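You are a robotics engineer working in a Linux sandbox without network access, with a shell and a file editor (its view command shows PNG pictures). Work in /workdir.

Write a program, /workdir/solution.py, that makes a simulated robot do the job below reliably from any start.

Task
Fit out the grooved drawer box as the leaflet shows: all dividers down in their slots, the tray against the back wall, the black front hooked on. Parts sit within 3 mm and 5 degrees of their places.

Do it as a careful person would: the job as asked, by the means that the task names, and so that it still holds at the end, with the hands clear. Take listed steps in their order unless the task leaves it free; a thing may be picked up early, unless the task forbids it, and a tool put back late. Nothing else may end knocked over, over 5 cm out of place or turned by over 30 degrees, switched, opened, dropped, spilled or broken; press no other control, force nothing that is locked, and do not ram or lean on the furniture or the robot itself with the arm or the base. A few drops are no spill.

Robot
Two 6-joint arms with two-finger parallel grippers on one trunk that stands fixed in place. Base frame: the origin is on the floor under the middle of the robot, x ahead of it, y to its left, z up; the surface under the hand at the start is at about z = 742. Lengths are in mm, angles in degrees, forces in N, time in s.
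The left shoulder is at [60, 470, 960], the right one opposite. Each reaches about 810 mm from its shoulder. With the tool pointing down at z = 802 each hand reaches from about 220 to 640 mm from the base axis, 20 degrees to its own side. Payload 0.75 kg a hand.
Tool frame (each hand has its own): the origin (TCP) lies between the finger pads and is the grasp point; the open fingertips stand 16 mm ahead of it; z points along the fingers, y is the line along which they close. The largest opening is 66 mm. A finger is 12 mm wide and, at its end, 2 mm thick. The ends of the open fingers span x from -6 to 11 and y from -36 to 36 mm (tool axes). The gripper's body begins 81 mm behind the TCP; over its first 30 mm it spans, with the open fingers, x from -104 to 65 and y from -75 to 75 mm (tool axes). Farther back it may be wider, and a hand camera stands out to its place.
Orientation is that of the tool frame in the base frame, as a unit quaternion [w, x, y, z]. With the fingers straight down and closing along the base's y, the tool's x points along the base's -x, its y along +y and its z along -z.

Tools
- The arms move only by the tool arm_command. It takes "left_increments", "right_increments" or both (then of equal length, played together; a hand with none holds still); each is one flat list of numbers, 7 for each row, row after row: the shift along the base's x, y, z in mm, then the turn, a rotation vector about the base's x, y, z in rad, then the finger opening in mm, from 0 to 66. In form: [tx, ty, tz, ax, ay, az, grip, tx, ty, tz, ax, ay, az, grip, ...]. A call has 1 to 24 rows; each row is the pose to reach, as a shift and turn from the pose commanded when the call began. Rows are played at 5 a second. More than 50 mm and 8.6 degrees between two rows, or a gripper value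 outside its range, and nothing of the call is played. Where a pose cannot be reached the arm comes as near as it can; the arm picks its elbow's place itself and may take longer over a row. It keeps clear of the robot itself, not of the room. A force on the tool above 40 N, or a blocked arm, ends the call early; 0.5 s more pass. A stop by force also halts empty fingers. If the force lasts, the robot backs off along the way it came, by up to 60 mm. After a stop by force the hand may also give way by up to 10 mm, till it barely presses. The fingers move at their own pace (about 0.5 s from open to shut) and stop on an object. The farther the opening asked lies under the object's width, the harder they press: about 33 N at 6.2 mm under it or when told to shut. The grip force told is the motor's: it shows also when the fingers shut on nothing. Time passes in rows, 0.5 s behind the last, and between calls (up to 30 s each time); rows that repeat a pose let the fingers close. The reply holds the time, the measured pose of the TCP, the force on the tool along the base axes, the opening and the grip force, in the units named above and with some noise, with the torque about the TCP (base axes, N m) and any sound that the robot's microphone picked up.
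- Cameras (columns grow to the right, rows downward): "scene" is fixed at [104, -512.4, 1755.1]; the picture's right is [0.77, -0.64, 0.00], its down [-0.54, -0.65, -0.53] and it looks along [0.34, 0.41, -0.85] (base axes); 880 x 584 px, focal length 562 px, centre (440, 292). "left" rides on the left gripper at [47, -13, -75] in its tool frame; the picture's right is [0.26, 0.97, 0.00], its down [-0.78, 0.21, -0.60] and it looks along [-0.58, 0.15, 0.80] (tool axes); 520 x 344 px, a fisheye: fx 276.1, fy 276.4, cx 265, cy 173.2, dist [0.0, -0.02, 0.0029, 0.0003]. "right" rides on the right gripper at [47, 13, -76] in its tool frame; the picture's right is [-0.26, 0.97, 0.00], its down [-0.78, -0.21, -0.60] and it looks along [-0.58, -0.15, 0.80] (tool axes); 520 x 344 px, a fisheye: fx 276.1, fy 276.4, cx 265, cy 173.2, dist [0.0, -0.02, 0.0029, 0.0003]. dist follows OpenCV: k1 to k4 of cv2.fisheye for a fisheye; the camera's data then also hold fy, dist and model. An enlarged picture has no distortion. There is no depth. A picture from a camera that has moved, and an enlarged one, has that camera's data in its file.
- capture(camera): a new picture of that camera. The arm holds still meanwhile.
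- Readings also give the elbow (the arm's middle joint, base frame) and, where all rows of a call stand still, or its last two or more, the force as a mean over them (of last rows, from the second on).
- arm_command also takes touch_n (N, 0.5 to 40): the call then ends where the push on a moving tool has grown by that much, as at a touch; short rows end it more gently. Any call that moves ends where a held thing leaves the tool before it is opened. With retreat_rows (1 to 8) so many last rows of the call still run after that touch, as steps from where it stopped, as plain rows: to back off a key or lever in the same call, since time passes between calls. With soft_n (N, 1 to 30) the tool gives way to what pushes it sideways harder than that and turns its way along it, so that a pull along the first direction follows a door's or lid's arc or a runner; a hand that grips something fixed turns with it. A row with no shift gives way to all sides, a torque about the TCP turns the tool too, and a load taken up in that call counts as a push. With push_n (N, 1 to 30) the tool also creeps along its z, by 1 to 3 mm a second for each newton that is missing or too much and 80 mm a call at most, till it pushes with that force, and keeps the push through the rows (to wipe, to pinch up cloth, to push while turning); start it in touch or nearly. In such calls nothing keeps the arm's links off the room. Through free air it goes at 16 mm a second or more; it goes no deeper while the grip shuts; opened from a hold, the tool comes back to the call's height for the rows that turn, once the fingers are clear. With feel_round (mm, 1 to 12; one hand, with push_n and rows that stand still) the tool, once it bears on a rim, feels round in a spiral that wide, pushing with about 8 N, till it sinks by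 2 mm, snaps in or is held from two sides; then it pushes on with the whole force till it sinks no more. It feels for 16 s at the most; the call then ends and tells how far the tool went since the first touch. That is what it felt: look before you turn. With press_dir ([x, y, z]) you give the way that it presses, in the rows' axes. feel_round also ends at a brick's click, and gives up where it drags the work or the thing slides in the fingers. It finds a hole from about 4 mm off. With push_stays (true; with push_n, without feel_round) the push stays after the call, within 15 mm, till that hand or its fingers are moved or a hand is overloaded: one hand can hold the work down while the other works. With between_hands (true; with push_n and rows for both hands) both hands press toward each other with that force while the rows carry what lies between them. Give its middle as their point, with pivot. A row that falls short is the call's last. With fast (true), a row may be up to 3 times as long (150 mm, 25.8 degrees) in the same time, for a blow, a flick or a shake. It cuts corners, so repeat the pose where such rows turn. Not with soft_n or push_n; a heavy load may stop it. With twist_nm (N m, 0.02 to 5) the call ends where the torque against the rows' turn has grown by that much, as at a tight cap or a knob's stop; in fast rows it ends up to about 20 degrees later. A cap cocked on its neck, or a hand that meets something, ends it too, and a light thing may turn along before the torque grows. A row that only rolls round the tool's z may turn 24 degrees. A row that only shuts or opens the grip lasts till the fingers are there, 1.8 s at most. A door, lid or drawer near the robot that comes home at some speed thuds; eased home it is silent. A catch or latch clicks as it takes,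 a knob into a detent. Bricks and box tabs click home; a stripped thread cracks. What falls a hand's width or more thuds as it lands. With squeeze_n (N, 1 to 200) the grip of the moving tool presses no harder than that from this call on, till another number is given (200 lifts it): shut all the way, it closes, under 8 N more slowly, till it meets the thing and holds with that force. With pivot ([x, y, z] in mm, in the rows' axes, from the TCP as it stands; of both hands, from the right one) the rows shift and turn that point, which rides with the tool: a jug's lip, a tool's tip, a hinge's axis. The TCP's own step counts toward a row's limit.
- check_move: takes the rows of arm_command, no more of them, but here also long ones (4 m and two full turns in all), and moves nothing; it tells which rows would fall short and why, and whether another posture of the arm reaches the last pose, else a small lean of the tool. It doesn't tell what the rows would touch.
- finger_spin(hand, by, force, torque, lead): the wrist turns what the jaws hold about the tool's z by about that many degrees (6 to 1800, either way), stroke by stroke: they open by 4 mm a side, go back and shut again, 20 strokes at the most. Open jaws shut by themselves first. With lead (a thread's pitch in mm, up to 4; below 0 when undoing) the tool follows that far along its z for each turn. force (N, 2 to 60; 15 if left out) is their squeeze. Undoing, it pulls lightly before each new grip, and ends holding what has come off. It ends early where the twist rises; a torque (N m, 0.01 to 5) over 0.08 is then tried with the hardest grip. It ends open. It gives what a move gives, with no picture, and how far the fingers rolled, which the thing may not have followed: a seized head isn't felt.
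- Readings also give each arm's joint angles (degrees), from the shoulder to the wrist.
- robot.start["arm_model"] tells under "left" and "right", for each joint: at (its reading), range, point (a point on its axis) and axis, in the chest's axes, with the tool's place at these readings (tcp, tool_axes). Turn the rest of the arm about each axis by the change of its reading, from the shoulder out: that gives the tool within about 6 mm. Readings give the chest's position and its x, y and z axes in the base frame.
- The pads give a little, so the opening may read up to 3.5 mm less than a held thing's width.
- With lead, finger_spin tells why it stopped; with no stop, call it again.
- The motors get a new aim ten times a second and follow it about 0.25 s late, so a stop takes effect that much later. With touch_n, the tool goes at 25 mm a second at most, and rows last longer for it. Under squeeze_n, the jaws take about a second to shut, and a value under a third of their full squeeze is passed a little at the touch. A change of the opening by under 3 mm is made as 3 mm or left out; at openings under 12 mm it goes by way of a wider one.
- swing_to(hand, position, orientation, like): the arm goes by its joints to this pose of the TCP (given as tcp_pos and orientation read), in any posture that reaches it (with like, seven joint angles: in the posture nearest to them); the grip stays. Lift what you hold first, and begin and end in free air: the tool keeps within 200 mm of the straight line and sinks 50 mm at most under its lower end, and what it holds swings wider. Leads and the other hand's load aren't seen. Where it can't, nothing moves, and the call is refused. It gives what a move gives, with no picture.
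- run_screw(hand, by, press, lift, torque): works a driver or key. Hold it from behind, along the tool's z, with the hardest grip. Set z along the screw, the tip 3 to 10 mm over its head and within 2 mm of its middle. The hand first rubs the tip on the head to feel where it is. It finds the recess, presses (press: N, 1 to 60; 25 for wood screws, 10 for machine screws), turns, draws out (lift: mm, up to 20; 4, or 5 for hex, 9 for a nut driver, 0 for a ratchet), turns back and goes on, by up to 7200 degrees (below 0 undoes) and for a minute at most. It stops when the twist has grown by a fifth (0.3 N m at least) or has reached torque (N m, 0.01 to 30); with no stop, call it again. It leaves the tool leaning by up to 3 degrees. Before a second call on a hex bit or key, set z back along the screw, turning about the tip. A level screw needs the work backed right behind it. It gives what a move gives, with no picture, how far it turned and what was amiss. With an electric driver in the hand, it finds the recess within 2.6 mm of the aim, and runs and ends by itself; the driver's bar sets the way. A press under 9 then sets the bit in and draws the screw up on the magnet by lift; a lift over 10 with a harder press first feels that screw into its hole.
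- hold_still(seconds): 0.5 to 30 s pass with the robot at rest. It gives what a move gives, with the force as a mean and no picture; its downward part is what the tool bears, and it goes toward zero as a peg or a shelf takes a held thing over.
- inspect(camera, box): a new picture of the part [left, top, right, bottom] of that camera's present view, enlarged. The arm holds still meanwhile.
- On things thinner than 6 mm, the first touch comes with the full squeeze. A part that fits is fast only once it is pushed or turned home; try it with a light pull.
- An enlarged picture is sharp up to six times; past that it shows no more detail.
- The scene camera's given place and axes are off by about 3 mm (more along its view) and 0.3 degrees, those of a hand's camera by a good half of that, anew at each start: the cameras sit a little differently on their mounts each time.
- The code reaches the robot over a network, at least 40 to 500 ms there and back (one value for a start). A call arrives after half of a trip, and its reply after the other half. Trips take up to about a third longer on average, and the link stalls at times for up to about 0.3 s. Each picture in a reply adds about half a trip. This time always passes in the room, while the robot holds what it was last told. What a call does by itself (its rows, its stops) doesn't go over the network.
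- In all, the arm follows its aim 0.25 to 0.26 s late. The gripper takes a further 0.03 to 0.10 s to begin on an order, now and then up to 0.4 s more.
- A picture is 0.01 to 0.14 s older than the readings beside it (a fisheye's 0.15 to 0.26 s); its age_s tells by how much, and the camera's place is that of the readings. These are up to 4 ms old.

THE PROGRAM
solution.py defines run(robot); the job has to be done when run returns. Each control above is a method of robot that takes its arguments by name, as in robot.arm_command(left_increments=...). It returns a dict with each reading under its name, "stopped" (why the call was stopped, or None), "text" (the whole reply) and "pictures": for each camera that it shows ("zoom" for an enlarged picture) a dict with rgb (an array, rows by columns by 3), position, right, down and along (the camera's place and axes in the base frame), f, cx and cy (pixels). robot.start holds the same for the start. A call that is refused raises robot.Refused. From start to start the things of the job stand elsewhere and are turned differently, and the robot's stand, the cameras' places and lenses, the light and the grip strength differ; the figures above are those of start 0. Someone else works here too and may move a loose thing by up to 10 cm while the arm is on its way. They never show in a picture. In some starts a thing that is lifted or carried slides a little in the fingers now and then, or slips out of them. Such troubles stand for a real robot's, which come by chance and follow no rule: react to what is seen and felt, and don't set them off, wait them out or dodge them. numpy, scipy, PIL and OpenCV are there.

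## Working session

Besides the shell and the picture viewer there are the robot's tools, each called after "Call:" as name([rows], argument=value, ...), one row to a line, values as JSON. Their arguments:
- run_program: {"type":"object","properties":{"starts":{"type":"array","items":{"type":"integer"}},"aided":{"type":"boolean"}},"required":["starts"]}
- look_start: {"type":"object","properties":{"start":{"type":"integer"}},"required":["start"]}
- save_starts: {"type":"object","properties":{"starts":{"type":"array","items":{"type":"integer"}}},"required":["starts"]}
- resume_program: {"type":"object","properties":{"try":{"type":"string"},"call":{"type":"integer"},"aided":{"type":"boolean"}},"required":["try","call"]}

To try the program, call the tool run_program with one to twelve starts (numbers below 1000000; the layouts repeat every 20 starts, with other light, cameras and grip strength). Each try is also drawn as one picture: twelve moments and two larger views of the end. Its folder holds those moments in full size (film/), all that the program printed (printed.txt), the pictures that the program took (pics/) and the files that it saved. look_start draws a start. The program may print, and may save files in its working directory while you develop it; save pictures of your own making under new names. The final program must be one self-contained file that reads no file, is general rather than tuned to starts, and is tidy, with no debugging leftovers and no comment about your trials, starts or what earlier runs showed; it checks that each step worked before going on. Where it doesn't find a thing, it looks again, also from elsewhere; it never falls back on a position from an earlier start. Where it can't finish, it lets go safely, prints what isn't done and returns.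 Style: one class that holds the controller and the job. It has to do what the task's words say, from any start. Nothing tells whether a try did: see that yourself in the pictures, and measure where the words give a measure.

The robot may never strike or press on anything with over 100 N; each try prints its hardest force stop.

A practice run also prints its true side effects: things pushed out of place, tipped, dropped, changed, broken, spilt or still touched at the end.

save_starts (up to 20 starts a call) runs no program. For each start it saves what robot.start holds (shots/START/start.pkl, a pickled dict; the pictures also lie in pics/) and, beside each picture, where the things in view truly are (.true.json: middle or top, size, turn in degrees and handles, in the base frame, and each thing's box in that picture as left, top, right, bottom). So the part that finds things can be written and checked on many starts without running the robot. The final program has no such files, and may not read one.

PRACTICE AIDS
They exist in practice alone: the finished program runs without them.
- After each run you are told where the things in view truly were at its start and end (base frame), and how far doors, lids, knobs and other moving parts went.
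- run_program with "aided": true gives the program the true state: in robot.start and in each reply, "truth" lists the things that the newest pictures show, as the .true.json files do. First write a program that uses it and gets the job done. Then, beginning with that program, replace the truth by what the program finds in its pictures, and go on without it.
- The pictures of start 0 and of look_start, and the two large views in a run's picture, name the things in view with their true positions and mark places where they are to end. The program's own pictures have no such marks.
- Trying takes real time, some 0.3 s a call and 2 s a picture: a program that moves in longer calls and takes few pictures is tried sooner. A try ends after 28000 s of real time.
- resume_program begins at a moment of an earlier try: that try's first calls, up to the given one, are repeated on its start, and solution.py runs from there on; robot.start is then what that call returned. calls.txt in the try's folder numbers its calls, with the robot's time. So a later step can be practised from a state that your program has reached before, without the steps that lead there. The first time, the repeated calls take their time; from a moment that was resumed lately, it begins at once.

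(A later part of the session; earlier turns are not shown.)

```bash
cd /workdir/work; cat src/1_geometry.py src/2_things.py
```

```text
"""Fits out the grooved drawer box: dividers, tray, tray dividers and the hook-on front.

The parts are found by fitting their edges in enlarged pictures. One Kalman filter holds the
places of all things, the errors of the cameras and the errors of the arms' readings.
Lengths are in mm, angles in rad, poses are 4 x 4 matrices.
"""
from contextlib import suppress
from itertools import product
from types import SimpleNamespace as Record

import cv2
import numpy as np
from scipy.linalg import block_diag
from scipy.sparse import coo_matrix
from scipy.sparse.csgraph import dijkstra
from scipy.spatial.transform import Rotation

DEG = np.pi / 180


# ---------------------------------------------------------------- poses and solids

def shift(x=0.0, y=0.0, z=0.0):
    M = np.eye(4)
    M[:3, 3] = x, y, z
    return M


def turn(axis, angle):
    """Turn about the axis 0, 1 or 2; an array of angles gives an array of poses."""
    M = np.tile(np.eye(4), np.shape(angle) + (1, 1))
    a, b = (axis + 1) % 3, (axis + 2) % 3
    M[..., a, a] = M[..., b, b] = np.cos(angle)
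    M[..., b, a] = np.sin(angle)
    M[..., a, b] = -np.sin(angle)
    return M


def pose(rotation, position):
    M = shift(*position)
    M[:3, :3] = rotation
    return M


def inverse(M):
    return pose(M[:3, :3].T, -M[:3, :3].T @ M[:3, 3])


def carry(M, points):
    return points @ np.swapaxes(M[..., :3, :3], -1, -2) + M[..., None, :3, 3]


def motion(twist, about=(0.0, 0.0, 0.0)):
    """The move that shifts a point by twist[:3] and turns about it by twist[3:]."""
    R = Rotation.from_rotvec(twist[3:]).as_matrix()
    return pose(R, about - R @ about + twist[:3])


def difference(A, B):
    """Shift and rotation vector that take pose B to pose A."""
    return np.r_[A[:3, 3] - B[:3, 3], Rotation.from_matrix(A[:3, :3] @ B[:3, :3].T).as_rotvec()]


def between(A, B, share):
    return motion(difference(B, A) * share, A[:3, 3]) @ A


def adjoint(M):
    A = np.zeros((6, 6))
    A[:3, :3] = A[3:, 3:] = M[:3, :3]
    A[:3, 3:] = np.cross(M[:3, 3], M[:3, :3].T).T
    return A


def spread(x, y, z, about_x, about_y, about_z):
    """Covariance of a pose, from deviations in mm and degrees."""
    return np.diag(np.square([x, y, z, about_x * DEG, about_y * DEG, about_z * DEG]))


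def unit(v):
    return v / (np.linalg.norm(v, axis=-1, keepdims=True) + 1e-12)


def cuboids(rows):
    return np.array(rows, float).reshape(-1, 3, 2)


def corners(solids):
    return np.array([c for solid in solids for c in product(*solid)])


def blocks(solids, M, grow=0.0):
    """Cuboids at a pose, each as the 3 x 5 array [rotation into it | offset | half size]."""
    out = np.zeros((len(solids), 3, 5))
    out[:, :, :4] = inverse(M)[:3]
    out[:, :, 3] -= solids.mean(2)
    out[:, :, 4] = np.diff(solids)[..., 0] / 2 + grow
    return out


def within(points, solid):
    flat = points @ solid[:, :, :3].reshape(-1, 3).T
    return flat.reshape(points.shape[:-1] + (len(solid), 3)) + solid[:, :, 3]


def gap(points, solid):
    """Distance from each point to the nearest block, negative inside."""
    d = np.abs(within(points, solid)) - solid[:, :, 4]
    return (np.linalg.norm(np.maximum(d, 0), axis=-1) + np.minimum(d.max(-1), 0)).min(-1)


def hidden(eye, points, solid):
    p = within(points, solid)
    way = within(eye, solid) - p + 1e-9
    a, b = (-solid[:, :, 4] - p) / way, (solid[:, :, 4] - p) / way
    enter, leave = np.minimum(a, b).max(-1), np.maximum(a, b).min(-1)
    return ((leave > enter) & (leave > 0) & (enter < 1)).any(-1)


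def relief(solid):
    """The height of the blocks over the table, in cells of 2 mm."""
    heights = np.full((800, 500), TABLE, np.float32)
    tops = [(corners([np.c_[-block[:, 4], block[:, 4]]]) - block[:, 3]) @ block[:, :3] for block in solid]
    for points in sorted(tops, key=lambda points: points[:, 2].max()):
        hull = cv2.convexHull(np.int32(np.stack(cells_of(points)[::-1], -1)))
        cv2.fillConvexPoly(heights, hull, max(TABLE, float(points[:, 2].max())))
    return heights


def cells_of(points):
    x, y = np.moveaxis(np.rint(points[..., :2] / 2).astype(int), -1, 0)
    return np.clip(y + 400, 0, 799), np.clip(x, 0, 499)


def shape(solids, cuts=(), colour=None, creases=(1,), shortest=5.0, bevel=0.4, bulk=(), tip=None, **more):
    """A body of cuboids less cuts, with sample points along its edges.

    creases tells which edges count, by the quarters of space that are filled around them, and
    bevel how blunt they are; bulk takes up room but has no straight edges; tip is one of the two
    points that go in first, if these are not the lower corners.
    """
    solids, cuts = cuboids(solids), cuboids(cuts)
    ticks = [np.unique(np.concatenate([solids, cuts])[:, a]) for a in range(3)]
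    cells = np.stack(np.meshgrid(*[(t[1:] + t[:-1]) / 2 for t in ticks], indexing="ij"), -1)
    inside = [((cells[..., None, :] > s[:, :, 0]) & (cells[..., None, :] < s[:, :, 1]))
              .all(-1).any(-1) for s in (solids, cuts)]
    filled = np.pad(inside[0] & ~inside[1], 1).astype(int)
    samples = [np.zeros((0, 8))]
    for a, b, c in (0, 1, 2), (1, 0, 2), (2, 0, 1):
        f = filled.transpose(a, b, c)
        crease = np.isin(f[:, 1:, 1:] + f[:, :-1, 1:] + f[:, 1:, :-1] + f[:, :-1, :-1], creases)
        for j, k in zip(*np.nonzero(crease.any(0))):
            for low, high in ticks[a][np.nonzero(np.diff(crease[:, j, k]))[0]].reshape(-1, 2):
                if high - low < shortest:
                    continue
                count = max(1, round((high - low - 4) / 8))
                pitch = (high - low - 4) / count
                rows = np.zeros((count, 8))
                rows[:, a] = low + 2 + (np.arange(count) + 0.5) * pitch
                rows[:, b], rows[:, c], rows[:, 3 + a] = ticks[b][j], ticks[c][k], pitch / 2
                rows[:, 6:] = 1 / np.sqrt(count), bevel
                samples.append(rows)
    tips = np.multiply(tip or (solids[:, 0].max(), 0, 0), [[-1, 1, 1], [1, 1, 1]])
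    return Record(solids=np.concatenate([solids, cuboids(bulk)]), edges=np.concatenate(samples),
                  colour=colour, height=solids[:, 2].max(), tips=tips, **more)


def carry_edges(M, edges):
    """Edge samples are rows of point, half the stretch of edge it stands for, weight and bevel."""
    return np.c_[carry(M, edges[:, :3]), edges[:, 3:6] @ M[:3, :3].T, edges[:, 6:]]


# ---------------------------------------------------------------- the things of the job

TABLE, MAT = 740.0, 742.0
TABLE_TOP = cuboids([0, 1500, -1500, 1500, 700, TABLE])
SEARCH_GRID = np.array(list(product(range(260, 741, 20), range(-680, 681, 20), [TABLE + 25])))
LANE = 110 / 3
HALF_TURN = turn(2, np.pi)
UP = np.array([0, 0, 1.0])
STRADDLE, LET_GO = 27, 14

# Mean and deviation of log brightness, log red/green and log green/blue, against the table's.
COLOURS = {"yellow": ([0.35, 0.06, 0.35], [0.35, 0.07, 0.12]),
           "brown": ([-0.2, 0.08, -0.08], [0.35, 0.06, 0.07]),
           "cream": ([0.8, -0.07, -0.03], [0.3, 0.08, 0.11]),
           "black": ([-0.85, -0.15, -0.32], [0.6, 0.07, 0.09])}


def slot(middle, width=7.0):
    return middle - width / 2, middle + width / 2


def holds(spots, depth, easy, thickness=6.0, side=0.0, way=UP):
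    """Where the fingertips may take a part: along it, below its top and off its middle plane.

    easy is the distance from the middle at which its weight begins to twist it in the fingers,
    and way is the side from which they come.
    """
    return Record(spots=spots, depth=depth, easy=easy, thickness=thickness, side=side, way=way,
                  opening=min(thickness + STRADDLE, 66))


BOX = shape([[-172, 172, -122, 122, 0, 8], [-172, -160, -122, 122, 0, 85],
             [160, 172, -122, 122, 0, 85], [-172, 172, -122, -110, 0, 85],
             [-172, 172, 110, 122, 0, 85]],
            [[-165, 165, *slot(y), 8, 85] for y in (-LANE, LANE)]
            + [[*slot(x), 0, 115, 8, 85] for x in (-96, 32, 96)]
            + [[*slot(x), -115, 0, 8, 85] for x in (-32, 32, 96)]
            + [[-172, -160, *slot(y, 22), 81, 85] for y in (-75, 75)],
            "yellow", creases=(1, 3), shortest=7.5, sided=True, holds=holds([], 20, 0, 12))
LONG = shape([[-164, 164, -3, 3, 0, 42]], [[*slot(x), -3, 3, 21, 42] for x in (-96, -32, 32, 96)],
             "brown", shortest=7.5, sided=False, entry=77,
             holds=holds([-76, -64, -52, -12, 0, 12, 52, 64, 76], 19, 70))
CROSS = shape([[-114, 114, -3, 3, 0, 42]], [[*slot(x), -3, 3, 0, 21] for x in (-LANE, LANE)],
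              "cream", sided=False, entry=77,
              holds=holds(range(-84, 85, 7), 19, 80))
SHORT = shape([[-73.5, 73.5, -3, 3, 0, 42]], [[*slot(-3.7), -3, 3, 0, 21]],
              "cream", sided=True, entry=77,
              holds=holds(range(-49, 50, 7), 19, 70))
TRAY = shape([[-108.5, 108.5, -55, 55, 0, 4], [-108.5, 108.5, -55, -47, 0, 30],
              [-108.5, 108.5, 47, 55, 0, 30], [-108.5, -101.5, -55, 55, 0, 30],
              [101.5, 108.5, -55, 55, 0, 30]], [[*slot(x), -51, 51, 4, 30] for x in (-35, 35)],
             "brown", creases=(1, 3), shortest=7.5, sided=False, entry=35,
             holds=holds([-16, -8, 0, 8, 16], 20, 30, 8, -51))
SMALL = shape([[-50.5, 50.5, -3, 3, 0, 26]], [], "cream", sided=False, entry=26,
              holds=holds(range(-21, 22, 7), 14, 40))
FRONT = shape([[-135, 135, -8.3, 8.3, 0, 115]]
              + [[*slot(x, 20.4), *rest] for x in (-75, 75)
                 for rest in ([8.3, 10.3, 82, 101.5], [8.3, 25.5, 79, 82], [22.5, 25.5, 64, 82])],
              [], "black", bevel=0.8, bulk=[-14, 14, -29, -8, 43, 71], tip=(75, 22.5, 64),
              sided=True, entry=19, holds=holds([-16, -8, 0, 8, 16], 22, 14, 18))
RACK = shape([[-68, -46, -125, 125, 0, 22], [46, 68, -125, 125, 0, 22]], creases=(), sided=False)
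STAND = shape([[-34, -20, -42, 42, 0, 15], [20, 34, -42, 42, 0, 15]], creases=(), sided=False)
REST = shape([[-130, 130, -30, 30, 0, 8], [-130, -108, -30, 30, 0, 28],
              [108, 130, -30, 30, 0, 28]], creases=(), sided=False)

HOLDERS = {"divider rack": RACK, "front holder": REST, "small holder": STAND}

# In the leaflet's order: shape, holder, place in the holder, what it goes into, its seat there.
ACROSS = turn(2, np.pi / 2)
PARTS = {name: Record(shape=form, holder=holder, stored=stored, host=host, seat=seat)
         for name, form, holder, stored, host, seat in [
    ("long divider 1", LONG, "divider rack", shift(0, -105, 8), "box", shift(0, -LANE, 8)),
    ("long divider 2", LONG, "divider rack", shift(0, -63, 8), "box", shift(0, LANE, 8)),
    ("cross divider 1", CROSS, "divider rack", shift(0, -21, 8), "box", shift(96, 0, 8) @ ACROSS),
    ("cross divider 2", CROSS, "divider rack", shift(0, 21, 8), "box", shift(32, 0, 8) @ ACROSS),
    ("short divider 1", SHORT, "divider rack", shift(0, 63, 8), "box",
     shift(-32, -40.4, 8) @ ACROSS.T),
    ("short divider 2", SHORT, "divider rack", shift(0, 105, 8), "box",
     shift(-96, 40.4, 8) @ ACROSS),
    ("tray", TRAY, None, None, "box", shift(105, 0, 50) @ ACROSS.T),
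    ("tray divider 1", SMALL, "small holder", shift(0, 22, 8), "tray", shift(-35, 0, 4) @ ACROSS),
    ("tray divider 2", SMALL, "small holder", shift(0, -22, 8), "tray", shift(35, 0, 4) @ ACROSS),
    ("front", FRONT, "front holder", shift(0, 0, 8), "box", shift(-181.6, 0, 2) @ ACROSS.T)]}


# ---------------------------------------------------------------- the arms

HANDS = "left", "right"
SHOULDER = {"left": np.array([60.0, 470, 960]), "right": np.array([60.0, -470, 960])}
ELBOW, FOREARM, WRIST = np.array([59.55, 0, 300]), 300.0, 199.8
FINGERTIP = shift(z=16)
DOWN = turn(1, np.pi)
REACH = 596.0
LOWEST = np.array([-165, -95, 5, -120, 12, -168]) * DEG
HIGHEST = np.array([165, 68, 170, 120, 123, 168]) * DEG
# How far each joint hangs off its command, and how far friction lets it trail to either side.
SAG = np.array([0, 1.1, 0.45, 0, 0, 0]) * DEG
FRICTION = np.array([0.17, 0.75, 0.35, 0.25, 0.25, 0.25]) * DEG
LEAST_STEP = np.array([0.06, 0.08, 0.07, 0.12, 0.1, 0.12]) * DEG

MOUNTING = cuboids([[-250, 180, -600, 600, 790, 835], [-20, 160, 370, 570, 835, 990],
                    [-20, 160, -570, -370, 835, 990]])
UPPER_ARM = cuboids([[-25, 25, -45, 45, -20, 70], [-18, 18, -18, 18, 70, 250],
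                     [-25, 90, -50, 50, 240, 330]])
LOWER_ARM = cuboids([[-25, 25, -50, 50, -25, 70], [-18, 18, -18, 18, 70, 150],
                     [-28, 28, -42, 42, 150, 322]])
GRIPPER = cuboids([[-34, 34, -36, 36, -210, -133], [-44, 16, -25, 25, -135, -99],
                   [-118, -40, -24, 24, -138, -92], [-24, 24, -76, 76, -103, -72]])
LENS = cuboids([20, 62, -26, 26, -94, -68])


def links(hand, q):
    """The poses behind each of the six joints."""
    steps = (shift(*SHOULDER[hand]) @ turn(2, q[0]), turn(1, q[1]), shift(*ELBOW) @ turn(1, q[2]),
             shift(z=FOREARM) @ turn(2, q[3]), turn(1, q[4]), turn(2, q[5]))
    out = [steps[0]]
    for step in steps[1:]:
        out.append(out[-1] @ step)
    return out


def forward(hand, q):
    return links(hand, q)[-1] @ shift(z=WRIST)


def wrist_of(M):
    return M[..., :3, 3] - WRIST * M[..., :3, 2]


def joints(hand, M):
    """Joint angles for tool poses; out of reach, the arm is stretched toward them."""
    w = wrist_of(M) - SHOULDER[hand]
    upper = np.linalg.norm(ELBOW)
    d = np.clip(np.linalg.norm(w, axis=-1), 20, upper + FOREARM - 1)
    kink = np.arctan2(ELBOW[0], ELBOW[2])
    waist = np.arctan2(w[..., 1], w[..., 0])
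    lean = (np.arctan2(np.hypot(w[..., 0], w[..., 1]), w[..., 2]) - kink
            - np.arccos((upper ** 2 + d ** 2 - FOREARM ** 2) / (2 * upper * d)))
    bend = kink + np.arccos((d ** 2 - upper ** 2 - FOREARM ** 2) / (2 * upper * FOREARM))
    W = turn(1, -lean - bend) @ turn(2, -waist) @ M
    return np.stack([waist, lean, bend, np.arctan2(W[..., 1, 2], W[..., 0, 2]),
                     np.arccos(np.clip(W[..., 2, 2], -1, 1)),
                     np.arctan2(W[..., 2, 1], -W[..., 2, 0])], -1)


def stretch_cost(distance):
    """Grows as the wrist comes near the end of its reach."""
    return np.where(distance < REACH, (np.maximum(distance - 555, 0) / 25) ** 2, np.inf)


def crowding(room):
    """Grows as a gap gets narrow."""
    return np.where(room > 2.5, (np.maximum(8 - room, 0) / 5) ** 2, np.inf)


def finger_size(back):
    """Half width, inner face and outer face of a finger, so far behind its tip."""
    return min(6 + 0.33 * back, 29), 0.09 * back, min(2 + 0.38 * back, 28)


def finger_solids(opening):
    rows = []
    for near, far in (0, 14), (14, 28), (28, 46), (46, 88):
        half, _, outer = finger_size(far)
        rows += [[-half, half, *sorted(side * (opening / 2 + np.array([0.09 * near, outer]))),
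                  16 - far, 16 - near] for side in (1, -1)]
    return cuboids(rows)


def hand_points(opening):
    points = []
    for back in 0, 6, 12, 18, 25, 32, 40, 52, 66:
        half, inner, outer = finger_size(back)
        points += [[x, side * (opening / 2 + y), 16 - back]
                   for x, y, side in product((-half, half), (inner, outer), (1, -1))]
    return np.concatenate([points, corners(GRIPPER), corners(LENS)])


def other_hand(hand):
    return HANDS[hand == "left"]


def raised(hand, tool, lift, reach):
    """The tool pose lifted, and drawn toward the shoulder till the wrist is within that reach."""
    w = wrist_of(tool) + [0, 0, lift] - SHOULDER[hand]
    out = np.hypot(w[0], w[1])
    share = min(1.0, np.sqrt(max(reach ** 2 - w[2] ** 2, 250 ** 2)) / out) if lift else 1.0
    return shift(*w[:2] * (share - 1), lift) @ tool


def workable(hand, tools):
    """Cost of tool poses for an arm; infinite beyond its reach or its joints' range."""
    q = joints(hand, tools)
    cost = stretch_cost(np.linalg.norm(wrist_of(tools) - SHOULDER[hand], axis=-1))
    return np.where(((q > LOWEST) & (q < HIGHEST)).all(-1), cost, np.inf)


def grips(spots, side, height, tilts):
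    """Tool poses that pinch an upright wall from above, leaning along it; with spot and lean."""
    rows = np.array(list(product(spots, np.multiply(tilts, DEG), (0, np.pi))))
    tools = turn(1, rows[:, 1]) @ DOWN @ turn(2, rows[:, 2]) @ inverse(FINGERTIP)
    tools[:, :3, 3] += rows[:, :1] * [1, 0, 0] + [0, side, height]
    return tools, rows[:, 0], rows[:, 1]


def pinches(form, slants=(0,)):
    """Every way to pinch a part: by its faces from any edge, or by its edges from either face.

    Each is a hold with its tool poses and their costs; slants roll the hand out of true.
    """
    hold, middle, end = form.holds, form.height / 2, form.solids[:, 0].max()
    kinds = [(turn(2, a), hold.spots, middle, hold.depth, hold.thickness) for a in (0, np.pi)[:1 + bool(hold.side)]]
    if not hold.side:
        kinds += [(turn(0, np.pi), hold.spots, middle, hold.depth, hold.thickness)]
        kinds += [(turn(1, a * DEG), [0], end, 25, hold.thickness) for a in (90, -90)]
    if not hold.side and form.height < 50:
        kinds += [(turn(0, a * DEG), hold.spots, 3, depth, form.height) for a in (90, -90) for depth in (5, 12)]
    found = []
    for (facing, spots, top, depth, thickness), slant in product(kinds, slants):
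        if not slant or thickness == hold.thickness:
            tools, _, lean = grips(spots, 0, -depth / 2, range(-40, 41, 20))
            place = shift(z=middle) @ facing @ shift(0, hold.side, top - depth / 2)
            slanted = place @ turn(0, slant * DEG)
            pinch = holds(spots, depth, hold.easy, thickness, way=slanted[:3, 2])
            pinch.grips, pinch.true = slanted @ tools, place @ tools
            reach = np.abs((pinch.true @ FINGERTIP)[:, 0, 3])
            pinch.costs = (reach / hold.easy) ** 2 + (lean / (35 * DEG)) ** 2 + (slant / 25) ** 2 + 4 / depth
            found.append(pinch)
    return found


def end_regions(form):
    """The corners of the spaces round a part's ends that are looked at closely; one if it is short."""
    (_, end), across, (_, top) = np.c_[corners(form.solids).min(0), corners(form.solids).max(0)]
    spans = [(-end - 20, 80 - end), (end - 80, end + 20)] if end > 80 else [(-end - 20, end + 20)]
    return [corners([[span, across + [-15, 15], (-20, top)]]) for span in spans]


def seat_in_box(name):
    plan = PARTS[name]
    return plan.seat if plan.host == "box" else PARTS[plan.host].seat @ plan.seat


def fitted_before(name):
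    """The box and the parts that go in before this one, as blocks in the box's frame."""
    earlier = list(PARTS)[:list(PARTS).index(name)]
    return np.concatenate([blocks(BOX.solids, np.eye(4))]
                          + [blocks(PARTS[part].shape.solids, seat_in_box(part)) for part in earlier])


def seat_room(name, tools):
    """For grips on a part, the room that the fingers have in its seat; none unless they come from above."""
    points = hand_points(PARTS[name].shape.holds.thickness + LET_GO)
    room = gap(carry(seat_in_box(name) @ tools, points), fitted_before(name)).min(1)
    return np.where((tools[:, 2, 2] < -0.45) & (np.abs(tools[:, 1, 1]) > 0.95), room, -99)


def ring(x_range, y_range):
    """Points all round a level rectangle."""
    points = np.array(list(product(*(np.linspace(*r, int(np.ptp(r) / 12) + 2) for r in (x_range, y_range)), [0])))
    return points[np.isin(points[:, 0], x_range) | np.isin(points[:, 1], y_range)]
```

```bash
cd /workdir/work; cat src/3_pictures.py; cat dev.py sol_dev.py chk.py
```

```text
# ---------------------------------------------------------------- pictures

def camera_pose(picture):
    axes = np.array([picture["right"], picture["down"], picture["along"]]).T
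    return pose(Rotation.from_matrix(axes).as_matrix(), picture["position"])


def lens_pixels(lens, local):
    """Pixels in a camera's own, unenlarged picture of points in its frame."""
    side = np.hypot(local[:, 0], local[:, 1]) + 1e-9
    angle = np.arctan2(side, local[:, 2])
    if lens.get("dist") is None:
        radius = np.tan(np.minimum(angle, 1.4))
    else:
        radius = angle * np.polyval([*lens["dist"][::-1], 1], np.minimum(angle, 1.3) ** 2)
    return local[:, :2] * (lens["f"] * radius / side)[:, None] + [lens["cx"], lens["cy"]]


def in_frame(lens, local):
    u = lens_pixels(lens, local)
    return ((u > 2) & (u < np.array(lens["rgb"].shape[1::-1]) - 2)).all(-1)


def make_view(camera, picture, M):
    rgb = picture["rgb"]
    image = cv2.GaussianBlur(np.log(rgb.astype(np.float32) + 25), (0, 0), 0.9)
    angle, strength = gradients(image, 0.8)
    grain = np.median(strength)
    low = max(0.01, 2.2 * grain) * 1e4
    ridge = cv2.Canny((strength * np.cos(angle) * 1e4).astype(np.int16),
                      (strength * np.sin(angle) * 1e4).astype(np.int16),
                      low, 1.8 * low, L2gradient=True) > 0
    distance = [cv2.distanceTransform(
        np.uint8(~ridge | (np.abs(np.sin(angle - k * np.pi / 12)) > 0.26)), cv2.DIST_L2, 3)
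        for k in range(12)]
    return Record(camera=camera, pose=M, rgb=rgb, image=image, distance=np.stack(distance),
                  faint=max(0.012, 2 * grain), f=picture["f"], size=np.array(rgb.shape[1::-1]),
                  centre=np.array([picture["cx"], picture["cy"]]) - 0.5)


def gradients(image, blur):
    gx, gy = (cv2.Sobel(image, cv2.CV_32F, *order) / 8 for order in ((1, 0), (0, 1)))
    xx, yy, xy = (cv2.GaussianBlur(a.sum(-1), (0, 0), blur) for a in (gx * gx, gy * gy, gx * gy))
    return np.arctan2(2 * xy, xx - yy) / 2, np.sqrt(np.hypot(xx - yy, 2 * xy))


def pixels(view, points):
    local = (points - view.pose[:3, 3]) @ view.pose[:3, :3]
    return local[..., :2] / np.maximum(local[..., 2:], 1) * view.f + view.centre


def in_picture(view, u, border=0):
    return ((u >= border) & (u <= view.size - 1 - border)).all(-1)


def edge_slopes(eye, edges, about):
    """How far a twist about a point moves each edge sample across its line of sight."""
    normal = unit(np.cross(edges[:, 3:6], edges[:, :3] - eye))
    return np.c_[normal, np.cross(edges[:, :3] - about, normal)]


def edge_pixels(view, edges):
    """Pixel, half stretch, normal and pixels per mm of each edge sample."""
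    points, stretch = edges[:, :3], edges[:, 3:6]
    u = pixels(view, points)
    along = pixels(view, points + stretch) - u
    normal = unit(along[:, ::-1] * [-1, 1])
    across = pixels(view, points + edge_slopes(view.pose[:3, 3], edges, 0)[:, :3]) - u
    scale = (across * normal).sum(1)
    return u, along, normal * np.sign(scale)[:, None], np.abs(scale) + 1e-6


def edge_offsets(view, edges, slack):
    """For each sample the offset in mm of the best edge near it, its worth, and the tolerance."""
    u, along, normal, scale = edge_pixels(view, edges)
    tolerance = np.maximum(1.0, edges[:, 7] * scale)
    reach = int(2.5 * slack * np.median(tolerance)) + 3
    steps = np.arange(-reach, reach + 1)
    grid = (u[:, None, None] + steps[:, None, None] * normal[:, None, None]
            + np.linspace(-0.85, 0.85, 7)[:, None] * along[:, None, None]).astype(np.float32)
    profile = cv2.remap(view.image, grid.reshape(len(u), -1, 2), None, cv2.INTER_LINEAR,
                        borderMode=cv2.BORDER_REPLICATE).reshape(len(u), -1, 7, 3).mean(2)
    slope = np.linalg.norm(profile[:, 2:] - profile[:, :-2], axis=-1) / 2
    a, b, c = slope[:, :-2], slope[:, 1:-1], slope[:, 2:]
    peak = (b > a) & (b >= c)
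    offset = steps[2:-2] + peak * 0.5 * (a - c) / np.minimum(a - 2 * b + c, -1e-9)
    worth = (peak * b ** 2 / (b ** 2 + view.faint ** 2)
             / (1 + (offset / (slack * tolerance[:, None])) ** 2) ** 2)
    best = np.arange(len(u)), worth.argmax(1)
    return offset[best] / scale, worth[best], tolerance / scale


def rough_fit(sights, about, prior, rng):
    """Random search, coarse to fine, for the twist that lays the samples on the pictures' edges.

    Each sight is a view with the edge samples that it should show.
    """
    root = 1.2 * np.linalg.cholesky(prior + 1e-12 * np.eye(6))
    probes, slopes = [], []
    for view, edges in sights:
        some = edges[rng.permutation(len(edges))[:220 // len(sights)]]
        _, _, normal, scale = edge_pixels(view, some)
        finest = max(1.2, np.median(some[:, 7] * scale))
        slopes.append(edge_slopes(view.pose[:3, 3], some, about) @ root * scale[:, None] / finest)
        probes.append(Record(view=view, arms=np.float32(some[:, :3] - about), finest=finest,
                             way=np.rint(np.arctan2(*normal.T[::-1]) / (np.pi / 12)).astype(int) % 12,
                             share=some[:, 6] * len(edges) / len(some)))
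    slopes, share = np.concatenate(slopes), np.concatenate([probe.share for probe in probes])
    power, axes = np.linalg.eigh(slopes.T @ slopes / len(slopes))
    swing = np.sqrt(np.maximum(power, 1e-9))
    if swing[-1] < 0.7:
        return np.zeros(6)

    def distances(z):
        twist = z @ root.T
        turns, out = Rotation.from_rotvec(twist[:, 3:]).as_matrix(), []
        for probe in probes:
            view, to_camera = probe.view, inverse(probe.view.pose)
            local = (probe.arms @ np.float32(to_camera[:3, :3] @ turns).swapaxes(1, 2)
                     + np.float32(carry(to_camera, about + twist[:, :3]))[:, None])
            u = np.rint(local[..., :2] / np.maximum(local[..., 2:], 1) * view.f + view.centre)
            x, y = np.clip(u, 0, view.size - 1).astype(int).transpose(2, 0, 1)
            out.append(np.where(in_picture(view, u), view.distance[probe.way, y, x], 99) / probe.finest)
        return np.concatenate(out, 1)

    def ranking(tolerance):
        return np.argsort(0.004 * (z * z).sum(1) - 1 / (1 + (d / tolerance) ** 2) @ share / share.sum())

    coarsest = max(1.5, 0.25 * np.cbrt(np.maximum(swing[-3:], 0.8).prod()))
    large = coarsest > 2
    z = rng.normal(size=(3000 if large else 600, 6))
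    z[0] = 0
    d = distances(z)
    for k, tolerance in enumerate(np.geomspace(coarsest, 1, 14 if large else 7)):
        keep = ranking(tolerance)[:max(8, int(60 * 0.82 ** k))]
        z, d = z[keep], d[keep]
        steps = rng.normal(size=(250, 6)) * rng.uniform(0.2, 1, (250, 1))
        fresh = z[rng.integers(len(z), size=250)] + steps * np.minimum(0.5, tolerance / swing) @ axes.T
        z, d = np.concatenate([z, fresh]), np.concatenate([d, distances(fresh)])
    return root @ z[ranking(1)[0]]


def fine_fit(sights, about, prior, twist):
    """Refines a twist; gives it with the information that each view holds and a score."""
    pull = np.linalg.inv(prior + 1e-12 * np.eye(6))
    for slack in 2.0, 1.4, 1.0, 1.0, 1.0:
        information, push, worths = [], -pull @ twist, []
        for view, edges in sights:
            moved = carry_edges(motion(twist, about), edges)
            offset, worth, tolerance = edge_offsets(view, moved, slack)
            slopes = edge_slopes(view.pose[:3, 3], moved, about + twist[:3])
            weighted = slopes.T * worth * edges[:, 6] / (0.7 * tolerance) ** 2
            information.append(weighted @ slopes)
            push += weighted @ offset
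            worths.append(np.c_[worth, edges[:, 6]])
        step = np.linalg.solve(sum(information) + pull, push)
        turned = Rotation.from_rotvec(step[3:]) * Rotation.from_rotvec(twist[3:])
        twist = np.r_[twist[:3] + step[:3], turned.as_rotvec()]
    worth, weight = np.concatenate(worths).T
    return Record(twist=twist, views=[view for view, _ in sights], information=information,
                  surprise=twist @ pull @ twist, count=len(worth), score=np.average(worth, weights=weight))


def likeliest(views, form, poses, rng):
    """Breeds from many poses of a shape the one whose edges lie best on those of the pictures."""
    edges, middle = form.edges[::1 + len(form.edges) // 100], shift(z=form.height / 2)
    length = form.solids[:, 0].max()
    for k, tolerance in enumerate(np.geomspace(5, 1, 10)):
        if k:
            steps = (rng.normal(size=(400, 6)) * rng.random((400, 1)) * tolerance
                     * [3, 1, 1, 3 / form.height, 1 / length, 1 / length])
            poses = np.concatenate([poses, poses[rng.integers(len(poses), size=400)] @ middle
                                    @ np.array([motion(step) for step in steps]) @ inverse(middle)])
        scores = np.zeros(len(poses))
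        for view in views:
            u = pixels(view, carry(poses, edges[:, :3]))
            along = pixels(view, carry(poses, edges[:, :3] + edges[:, 3:6])) - u
            way = np.rint(np.arctan2(along[..., 0], -along[..., 1]) / (np.pi / 12)).astype(int) % 12
            x, y = np.moveaxis(np.clip(np.rint(u), 0, view.size - 1).astype(int), -1, 0)
            scale = view.f / np.linalg.norm(poses[0, :3, 3] - view.pose[:3, 3])
            scores += in_picture(view, u) / (1 + (view.distance[way, y, x] / (tolerance * scale)) ** 2) @ edges[:, 6]
        poses = poses[np.argsort(-scores)[:int(100 * 0.75 ** k)]]
    return poses[0]


def plan_view(view, height, low, high, pitch):
    """The picture as seen from straight above, on the level plane at that height."""
    x, y = np.meshgrid(np.arange(low[0], high[0], pitch), np.arange(low[1], high[1], pitch))
    points = np.stack([x, y, np.full_like(x, height)], -1)
    u = pixels(view, points).astype(np.float32)
    blur = 0.4 * pitch * view.f / np.linalg.norm(points.mean((0, 1)) - view.pose[:3, 3])
    rgb = cv2.GaussianBlur(view.rgb.astype(np.float32), (0, 0), blur)
    return points, cv2.remap(rgb, u, None, cv2.INTER_LINEAR, borderMode=cv2.BORDER_REPLICATE)


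def tones(rgb):
    r, g, b = np.moveaxis(np.log(rgb + 8), -1, 0)
    return np.stack([g, r - g, g - b], -1)


def largest(mask):
    """The largest connected patch of a mask, without its fringe."""
    count, labels, stats, _ = cv2.connectedComponentsWithStats(cv2.erode(np.uint8(mask), np.ones((2, 2))))
    return labels == (1 + stats[1:, cv2.CC_STAT_AREA].argmax() if count > 1 else -1)


def sightings(view, pieces, base, low, high, shown):
    """The likeliest level places of a set of (shape, pose), by the edges and colour of its top.

    shown tells for a grid of points which of them the picture shows.
    """
    pitch = 2.5
    outline = np.concatenate([carry(M, corners(form.solids)) for form, M in pieces])
    top, radius = outline[:, 2].max(), int(np.hypot(*outline[:, :2].T).max() / pitch) + 3
    points, rgb = plan_view(view, base + top, np.subtract(low, radius * pitch),
                            np.add(high, radius * pitch), pitch)
    angle, strength = gradients(np.log(rgb + 25), 1.0)
    strength = strength / (strength + 0.04)
    colours = sorted({form.colour for form, _ in pieces})
    tone = tones(rgb) - view.table
    layers = [strength * np.cos(2 * angle), strength * np.sin(2 * angle)]
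    for mean, deviation in (COLOURS[colour] for colour in colours):
        layers.append(np.exp(-0.5 * (((tone - mean) / deviation) ** 2).sum(-1)))
    layers = np.float32(np.dstack(layers) * shown(points)[..., None])
    scores, yaws = [], np.arange(0, 360, 3) * DEG
    for yaw in yaws:
        pattern = np.zeros((len(colours) + 2, 2 * radius + 1, 2 * radius + 1), np.float32)
        count = 0
        for form, M in pieces:
            edges = carry_edges(turn(2, yaw) @ M, form.edges)
            edges = edges[edges[:, 2] > top - 2]
            x, y = np.rint(edges[:, :2].T / pitch + radius).astype(int)
            twice = 2 * np.arctan2(edges[:, 3], -edges[:, 4])
            np.add.at(pattern, (0, y, x), np.cos(twice))
            np.add.at(pattern, (1, y, x), np.sin(twice))
            count += len(edges)
            for solid in form.solids:
                face = carry(turn(2, yaw) @ M, corners([solid]))
                if face[:, 2].max() > top - 0.5:
                    hull = cv2.convexHull(np.int32(np.rint(face[:, :2] / pitch + radius)))
                    cv2.fillConvexPoly(pattern[2 + colours.index(form.colour)], hull, 1)
        pattern[:2] *= 1.5 / count
        pattern[2:] /= pattern[2:].sum()
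        scores.append(cv2.matchTemplate(layers, np.dstack(pattern), cv2.TM_CCORR))
    best, way = np.max(scores, 0), np.argmax(scores, 0)
    found = []
    for _ in range(3):
        row, column = np.unravel_index(best.argmax(), best.shape)
        place = shift(*points[row + radius, column + radius, :2], base)
        found.append((best[row, column], place @ turn(2, yaws[way[row, column]])))
        cv2.circle(best, (int(column), int(row)), 8, -1, -1)
    return found


"""Development harness: builds main.py from src/, logs calls, draws fits."""
import glob, os, pickle, sys, time, json, zlib
import numpy as np, cv2
np.set_printoptions(precision=2,suppress=True,linewidth=220)
def build(dst='/workdir/work/main.py'):
    open(dst,'w').write(''.join(open(f).read() for f in sorted(glob.glob('/workdir/work/src/*.py'))))
def load(path):
    import importlib.util
    spec=importlib.util.spec_from_file_location('main',path); m=importlib.util.module_from_spec(spec); sys.modules['main']=m; spec.loader.exec_module(m); return m
class Tap:
    """wraps the robot: keeps truth away from the program, records the replies"""
    def __init__(s,robot,n=0):
        s._r=robot; s.Refused=robot.Refused; s.truth=[]; s.n=n; s.f=open('calls.pkl','wb'); s.last={}
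        s.start=s._take('start',{'base':n},robot.start)
    def _take(s,name,kw,r):
        r=dict(r); 
        for t in r.get('truth') or []: pass
        if r.get('truth'): s.truth=r['truth']+[t for t in s.truth if t['centre'] not in [x['centre'] for x in r['truth']]][:20]
        if 'clock' in r: s.last=r
        small=dict(r); small['pictures']={k:{**p,'rgb':p['rgb'] if name=='start' else None} for k,p in (r.get('pictures') or {}).items()}
        pickle.dump((name,kw,small),s.f); s.f.flush()
        if r.get('stopped'): log('STOPPED',s.n,name,r['stopped'])
        return r
    def __getattr__(s,name):
        def call(**kw):
            s.n+=1
            try: r=getattr(s._r,name)(**kw)
            except s.Refused as e:
                pickle.dump((name,kw,str(e)),s.f); log('REFUSED',s.n,name,e); raise
            return s._take(name,kw,r)
        return call
LOG=None
def log(*a):
    global LOG
    if LOG is None: LOG=open('log.txt','w')
    print(*a,file=LOG,flush=True)
def overlay(m,view,edges,worth=None):
    im=np.ascontiguousarray(np.clip((view.rgb/255.)**.75*255,0,255).astype(np.uint8))
    for k,(a,b) in enumerate(zip(m.pixels(view,edges[:,:3]-.35*edges[:,3:6]),m.pixels(view,edges[:,:3]+.35*edges[:,3:6]))):
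        col=(0,255,255) if worth is None or worth[k]>.4 else (255,0,255)
        cv2.line(im,tuple(np.rint(a*16).astype(int)),tuple(np.rint(b*16).astype(int)),col,1,cv2.LINE_AA,4)
    return im
def instrument(m,save=True):
    F=m.DrawerFitter; os.makedirs('fits',exist_ok=True)
    def wrap(name,after=None,before=None):
        if not hasattr(F,name): return
        old=getattr(F,name)
        def new(self,*a,**k):
            if before: before(self,*a,**k)
            t=time.process_time(); r=old(self,*a,**k)
            if after: after(self,r,time.process_time()-t,*a,**k)
            return r
        setattr(F,name,new)
    def photo(self,r,t,camera,points):
        if r: r.n=self.robot.n; r.drawn=[]
    wrap('photograph',photo)
    def match(self,r,t,views,name,suspect=None,doubt=None):
        if not views: return
        tag=' '.join(f'#{v.n}{v.camera[0]}' for v in (r.views if r else views))
        if r is None: log(f'    {tag} {name}: hidden'); return
        M=self.where(name); R=M[:3,:3]
        log(f'    {tag} {name}{"" if doubt is None else " wide" if suspect==name else " arm"}: {r.score:.2f} n{r.count} d{(r.twist[:3]@R).round(1)}{np.degrees(r.twist[3:]@R).round(1)}')
        if save:
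            mv=m.motion(r.twist,M[:3,3])
            for view,e in self.sights(r.views,name,mv):
                e=m.carry_edges(mv,e); w=m.edge_offsets(view,e,1.0)[1]
                pickle.dump((view.n,name,m.pixels(view,e[:,:3]-.35*e[:,3:6]).astype(np.float32),m.pixels(view,e[:,:3]+.35*e[:,3:6]).astype(np.float32),w.astype(np.float16),r.score,view.pose,mv@M),open('fits/all.pkl','ab'))
    def snap(self,views,names):
        views=list(filter(None,views))
        if save:
            fr={k:{**vars(v),'shape':None} for k,v in self.frames.items()}
            pickle.dump(dict(frames=fr,cov=self.cov.astype(np.float64),arms=self.arms,done=list(self.done),fixtures=self.fixtures,mat=self.nearest,fallen=self.fallen,views=[(v.n,v.camera,v.f,v.centre) for v in views],names=names),open(f'fits/s{views[0].n if views else 0}.pkl','wb'))
    wrap('study',before=snap)
    wrap('match',match)
    def brief(a): return ' '.join(x if isinstance(x,str) else str(x[:3,3].round(0)) if getattr(x,'shape',0)==(4,4) else f'{len(x)} to {x[-1][:2,3].round(0)} {np.degrees(np.arctan2(x[-1][1,0],x[-1][0,0])):.0f}' if isinstance(x,list) and x and getattr(x[0],'shape',0)==(4,4) else str(x)[:40] for x in a)
    for name in ('travel','watch','find','pick','insert','drag','anchor','place','seek','hand_over','calibrate','review','hover','pass_level'):
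        wrap(name,before=lambda self,*a,_n=name,**k:log(f'[{self.robot.n} t{self.robot.last.get("clock",0):.0f}] {_n}',brief(a)),
             after=(lambda self,r,t,*a,_n=name,**k:log(f'   {_n} ->',r if isinstance(r,(bool,str,np.bool_,type(None))) else '',f'{t:.1f}s')) if name in ('pick','insert','drag','hand_over') else None)
    def sk(self,r,t,name):
        M=self.where(name); c=(M@m.shift(z=m.PARTS[name].shape.height/2))[:3,3]
        T=min(self.robot.truth or [dict(centre=[0,0,0])],key=lambda x:np.linalg.norm(x['centre']-c))
        log('   seek ->',self.frames[name].parent,self.fallen,c.round(0),f'tilt {np.degrees(np.arccos(M[2,2])):.0f} truth',T.get('name'),T['centre'],T.get('tilt'),f'{t:.1f}s')
    wrap('seek',sk)
    wrap('any_grip',lambda self,r,t,name:log(f'   any_grip {r.hand} cost {r.cost:.1f} tip',(r.grip@m.FINGERTIP)[:3,3].round(0),'z',r.grip[:3,2].round(2),'w',r.hold.thickness,f'{t:.1f}s'))
    wrap('meeting',lambda self,r,t,name,g:log('   meeting at',r[0][:3,3].round(0),'tip',(r[2]@m.FINGERTIP)[:3,3].round(0),'z',r[2][:3,2].round(2),'w',r[1].thickness,'tools',(r[0]@m.inverse(self.frames[name].local))[:3,2].round(2),(r[0]@r[2])[:3,2].round(2),f'{t:.1f}s'))
    wrap('weigh_side',lambda self,r,t,views,name:log(f'      side {name} {self.frames[name].side:.1f}'))
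    def rt(self,r,t,hand,goal):
        if r[0]>5:
            T=np.array([self.frames[hand+' base'].local@m.forward(hand,q+self.frames[hand+' joints'].local) for q in r[1]]); g=self.clearance(hand,T,self.obstacles(hand))
            log(f'      route lack {r[0]:.0f} rows {len(r[1])} gaps {g[0]:.0f} {g.min():.0f}@{g.argmin()} {g[-1]:.0f}')
    wrap('route',rt)
    def settle(self,r,t,hand,goal,*a,**k):
        d=m.difference(self.where(hand),goal); log(f'    [{self.robot.n}] settle {r} {d[:3].round(1)} {np.degrees(d[3:]).round(2)} F{self.robot.last[hand+"_ft_force"]}')
    wrap('settle',settle)
    wrap('jaws',lambda self,r,t,hand,o:o<10 and log(f'    [{self.robot.n}] jaws {hand} {r} {self.robot.last[hand+"_grip_force"]}N'))
    def offs(self,r,t,name,hand,*a,**k):
        P=m.PARTS[name]; D=m.inverse(self.where(P.host)@P.seat)@self.where(name); r=self.ends(name)
        g=(m.inverse(self.where(name))@self.where(hand)@m.FINGERTIP)
        log(f'    [{self.robot.n}] ends {name} {r[0].round(1)} {r[1].round(1)} roll {np.degrees(D[2,1]):.1f} grip {g[:3,3].round(1)} p{np.degrees(np.arcsin(g[0,2])):.1f} r{np.degrees(g[1,2]):.1f} y{np.degrees(g[1,0]):.1f} F{self.robot.last[hand+"_ft_force"]}')
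    wrap('observe',offs)
    def fol(self,r,t,paths,learn=True,pause=True):
        if not pause:
            h=list(paths)[0]; e=self.ends(self.held(h)); log(f'      [{self.robot.n}] run-up {e[0].round(1)} {e[1].round(1)}')
    wrap('follow',fol)
    def pre(self,name,hand,touched=False):
        if touched: e=self.ends(name); log(f'      [{self.robot.n}] read {e[0].round(1)} {e[1].round(1)}')
    wrap('observe',before=pre)
def state(m,f):
    for n in f.things():
        M=f.where(n); log(f'  {n}: {M[:3,3].round(1)} yaw {np.degrees(np.arctan2(M[1,0],M[0,0])):.1f} tilt {np.degrees(np.arccos(min(1,M[2,2]))):.1f} in {f.frames[n].parent} side {f.frames[n].side:.0f}')
    for h in m.HANDS: log(' ',h,'offsets',np.degrees(f.frames[h+' joints'].local),'sag',np.degrees(f.arms[h].sag),'fric',np.degrees(f.arms[h].friction))
    log('  mat',f.nearest,'leaflet',(-f.fixtures[-2][:,3]@f.fixtures[-2][:,:3]-100*f.fixtures[-2][0,:3]).round(0),f.fixtures[-2][:,4])
def start(robot,path='/workdir/work/main.py'):
    import shutil; shutil.copy(path,'main.py')
    m=load('main.py'); instrument(m); f=m.DrawerFitter(Tap(robot)); return m,f
def restore(m,run,n):
    """a fitter in the state of snapshot n of a run, with that look's views"""
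    import tape; from PIL import Image; from types import SimpleNamespace as R
    run=tape.rundir(run); calls,F=tape.files(run); S=pickle.load(open(f'{run}/fits/s{n}.pkl','rb'))
    first=calls[0][2] if calls[0][2].get('pictures') else pickle.load(open(run+'/first.pkl','rb'))
    f=m.DrawerFitter(R(start=first)); f.first=first
    f.cov=S['cov']; f.done=S['done']; f.fixtures=S['fixtures']; f.nearest=S["mat"]
    for h in m.HANDS: vars(f.arms[h]).update(vars(S['arms'][h]))
    shapes={'box':m.BOX,**m.HOLDERS,**{k:v.shape for k,v in m.PARTS.items()}}
    f.frames={k:R(**{**v,'shape':shapes.get(k)}) for k,v in S['frames'].items()}
    for k,p in m.PARTS.items():
        if not hasattr(f.frames[k],'origin'): f.frames[k].origin=(p.holder,p.stored if p.holder else m.NOT_FOUND)
    f.fallen=S.get('fallen',False)
    views=[]; base=calls[0][1].get('base',0)
    for k,cam,foc,c in S['views']:
        v=m.make_view(cam,{**calls[k-base][2]['pictures']['zoom'],'rgb':np.array(Image.open(F[k-base]).convert('RGB'))},f.where(cam)); v.n=k; views.append(v)
    return f,views,S['names']
def resume(robot,run,n,call,path='/workdir/work/main.py'):
    import shutil; shutil.copy(path,'main.py')
    m=load('main.py'); instrument(m); f,views,names=restore(m,run,n); f.robot=Tap(robot,call); pickle.dump(f.first,open('first.pkl','wb'))
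    f.study(views,names); return m,f
if __name__=='__main__': build()
import sys; sys.path.insert(0,'/workdir/work')
import dev, numpy as np
def run(robot):
    m,f=dev.start(robot)
    try: f.work()
    finally: dev.state(m,f)
"""python3 chk.py RUN...: worst true error of the parts against their seats (aided runs) and a digest of the log"""
import sys,tape,re,numpy as np
from main import *
TN={'long':'long divider','cross':'cross divider','short':'short divider','tray':'top tray','tray d':'tray divider','front':'hook-on drawer front'}
for tag in sys.argv[1:]:
    run=tape.rundir(tag); calls=tape.pickles(run+'/calls.pkl'); last={}
    for name,kw,r in calls[-40:]:
        if isinstance(r,dict):
            now={}
            for t in r.get('truth') or []: now.setdefault(t['name'],[]).append(t)
                if len(v)>=len(last.get(k,[])): last[k]=v
    out=[]
    if 'grooved drawer box' in last:
        b=last['grooved drawer box'][0]; B=shift(*b['centre'][:2],742)@turn(2,b['yaw']*DEG)
        for n,p in PARTS.items():
            k=TN['tray d' if n.startswith('tray d') else n.split()[0]]
            c=corners(p.shape.solids); c=carry(B@seat_in_box(n),(c.min(0)+c.max(0))[None]/2)[0]
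            e=min([np.array(t['centre'])-c for t in last.get(k,[])],key=np.linalg.norm,default=None)
            out.append('?' if e is None else f'{np.linalg.norm(e):.1f}')
    L=open(run+'/log.txt').read()
    pl=[int(x) for x in re.findall(r'^\[(\d+) t\d+\] place',L,re.M)]+[len(calls)]
    print(tag,'err',' '.join(out),'| calls',np.diff(pl),'drags',L.count('] drag'),'finds',L.count('] find'),'pickfail',L.count('pick -> None'),'stops',L.count('STOPPED'),'recover',L.count('] recover'),'lack',re.findall(r'lack (\d+)',L))
```

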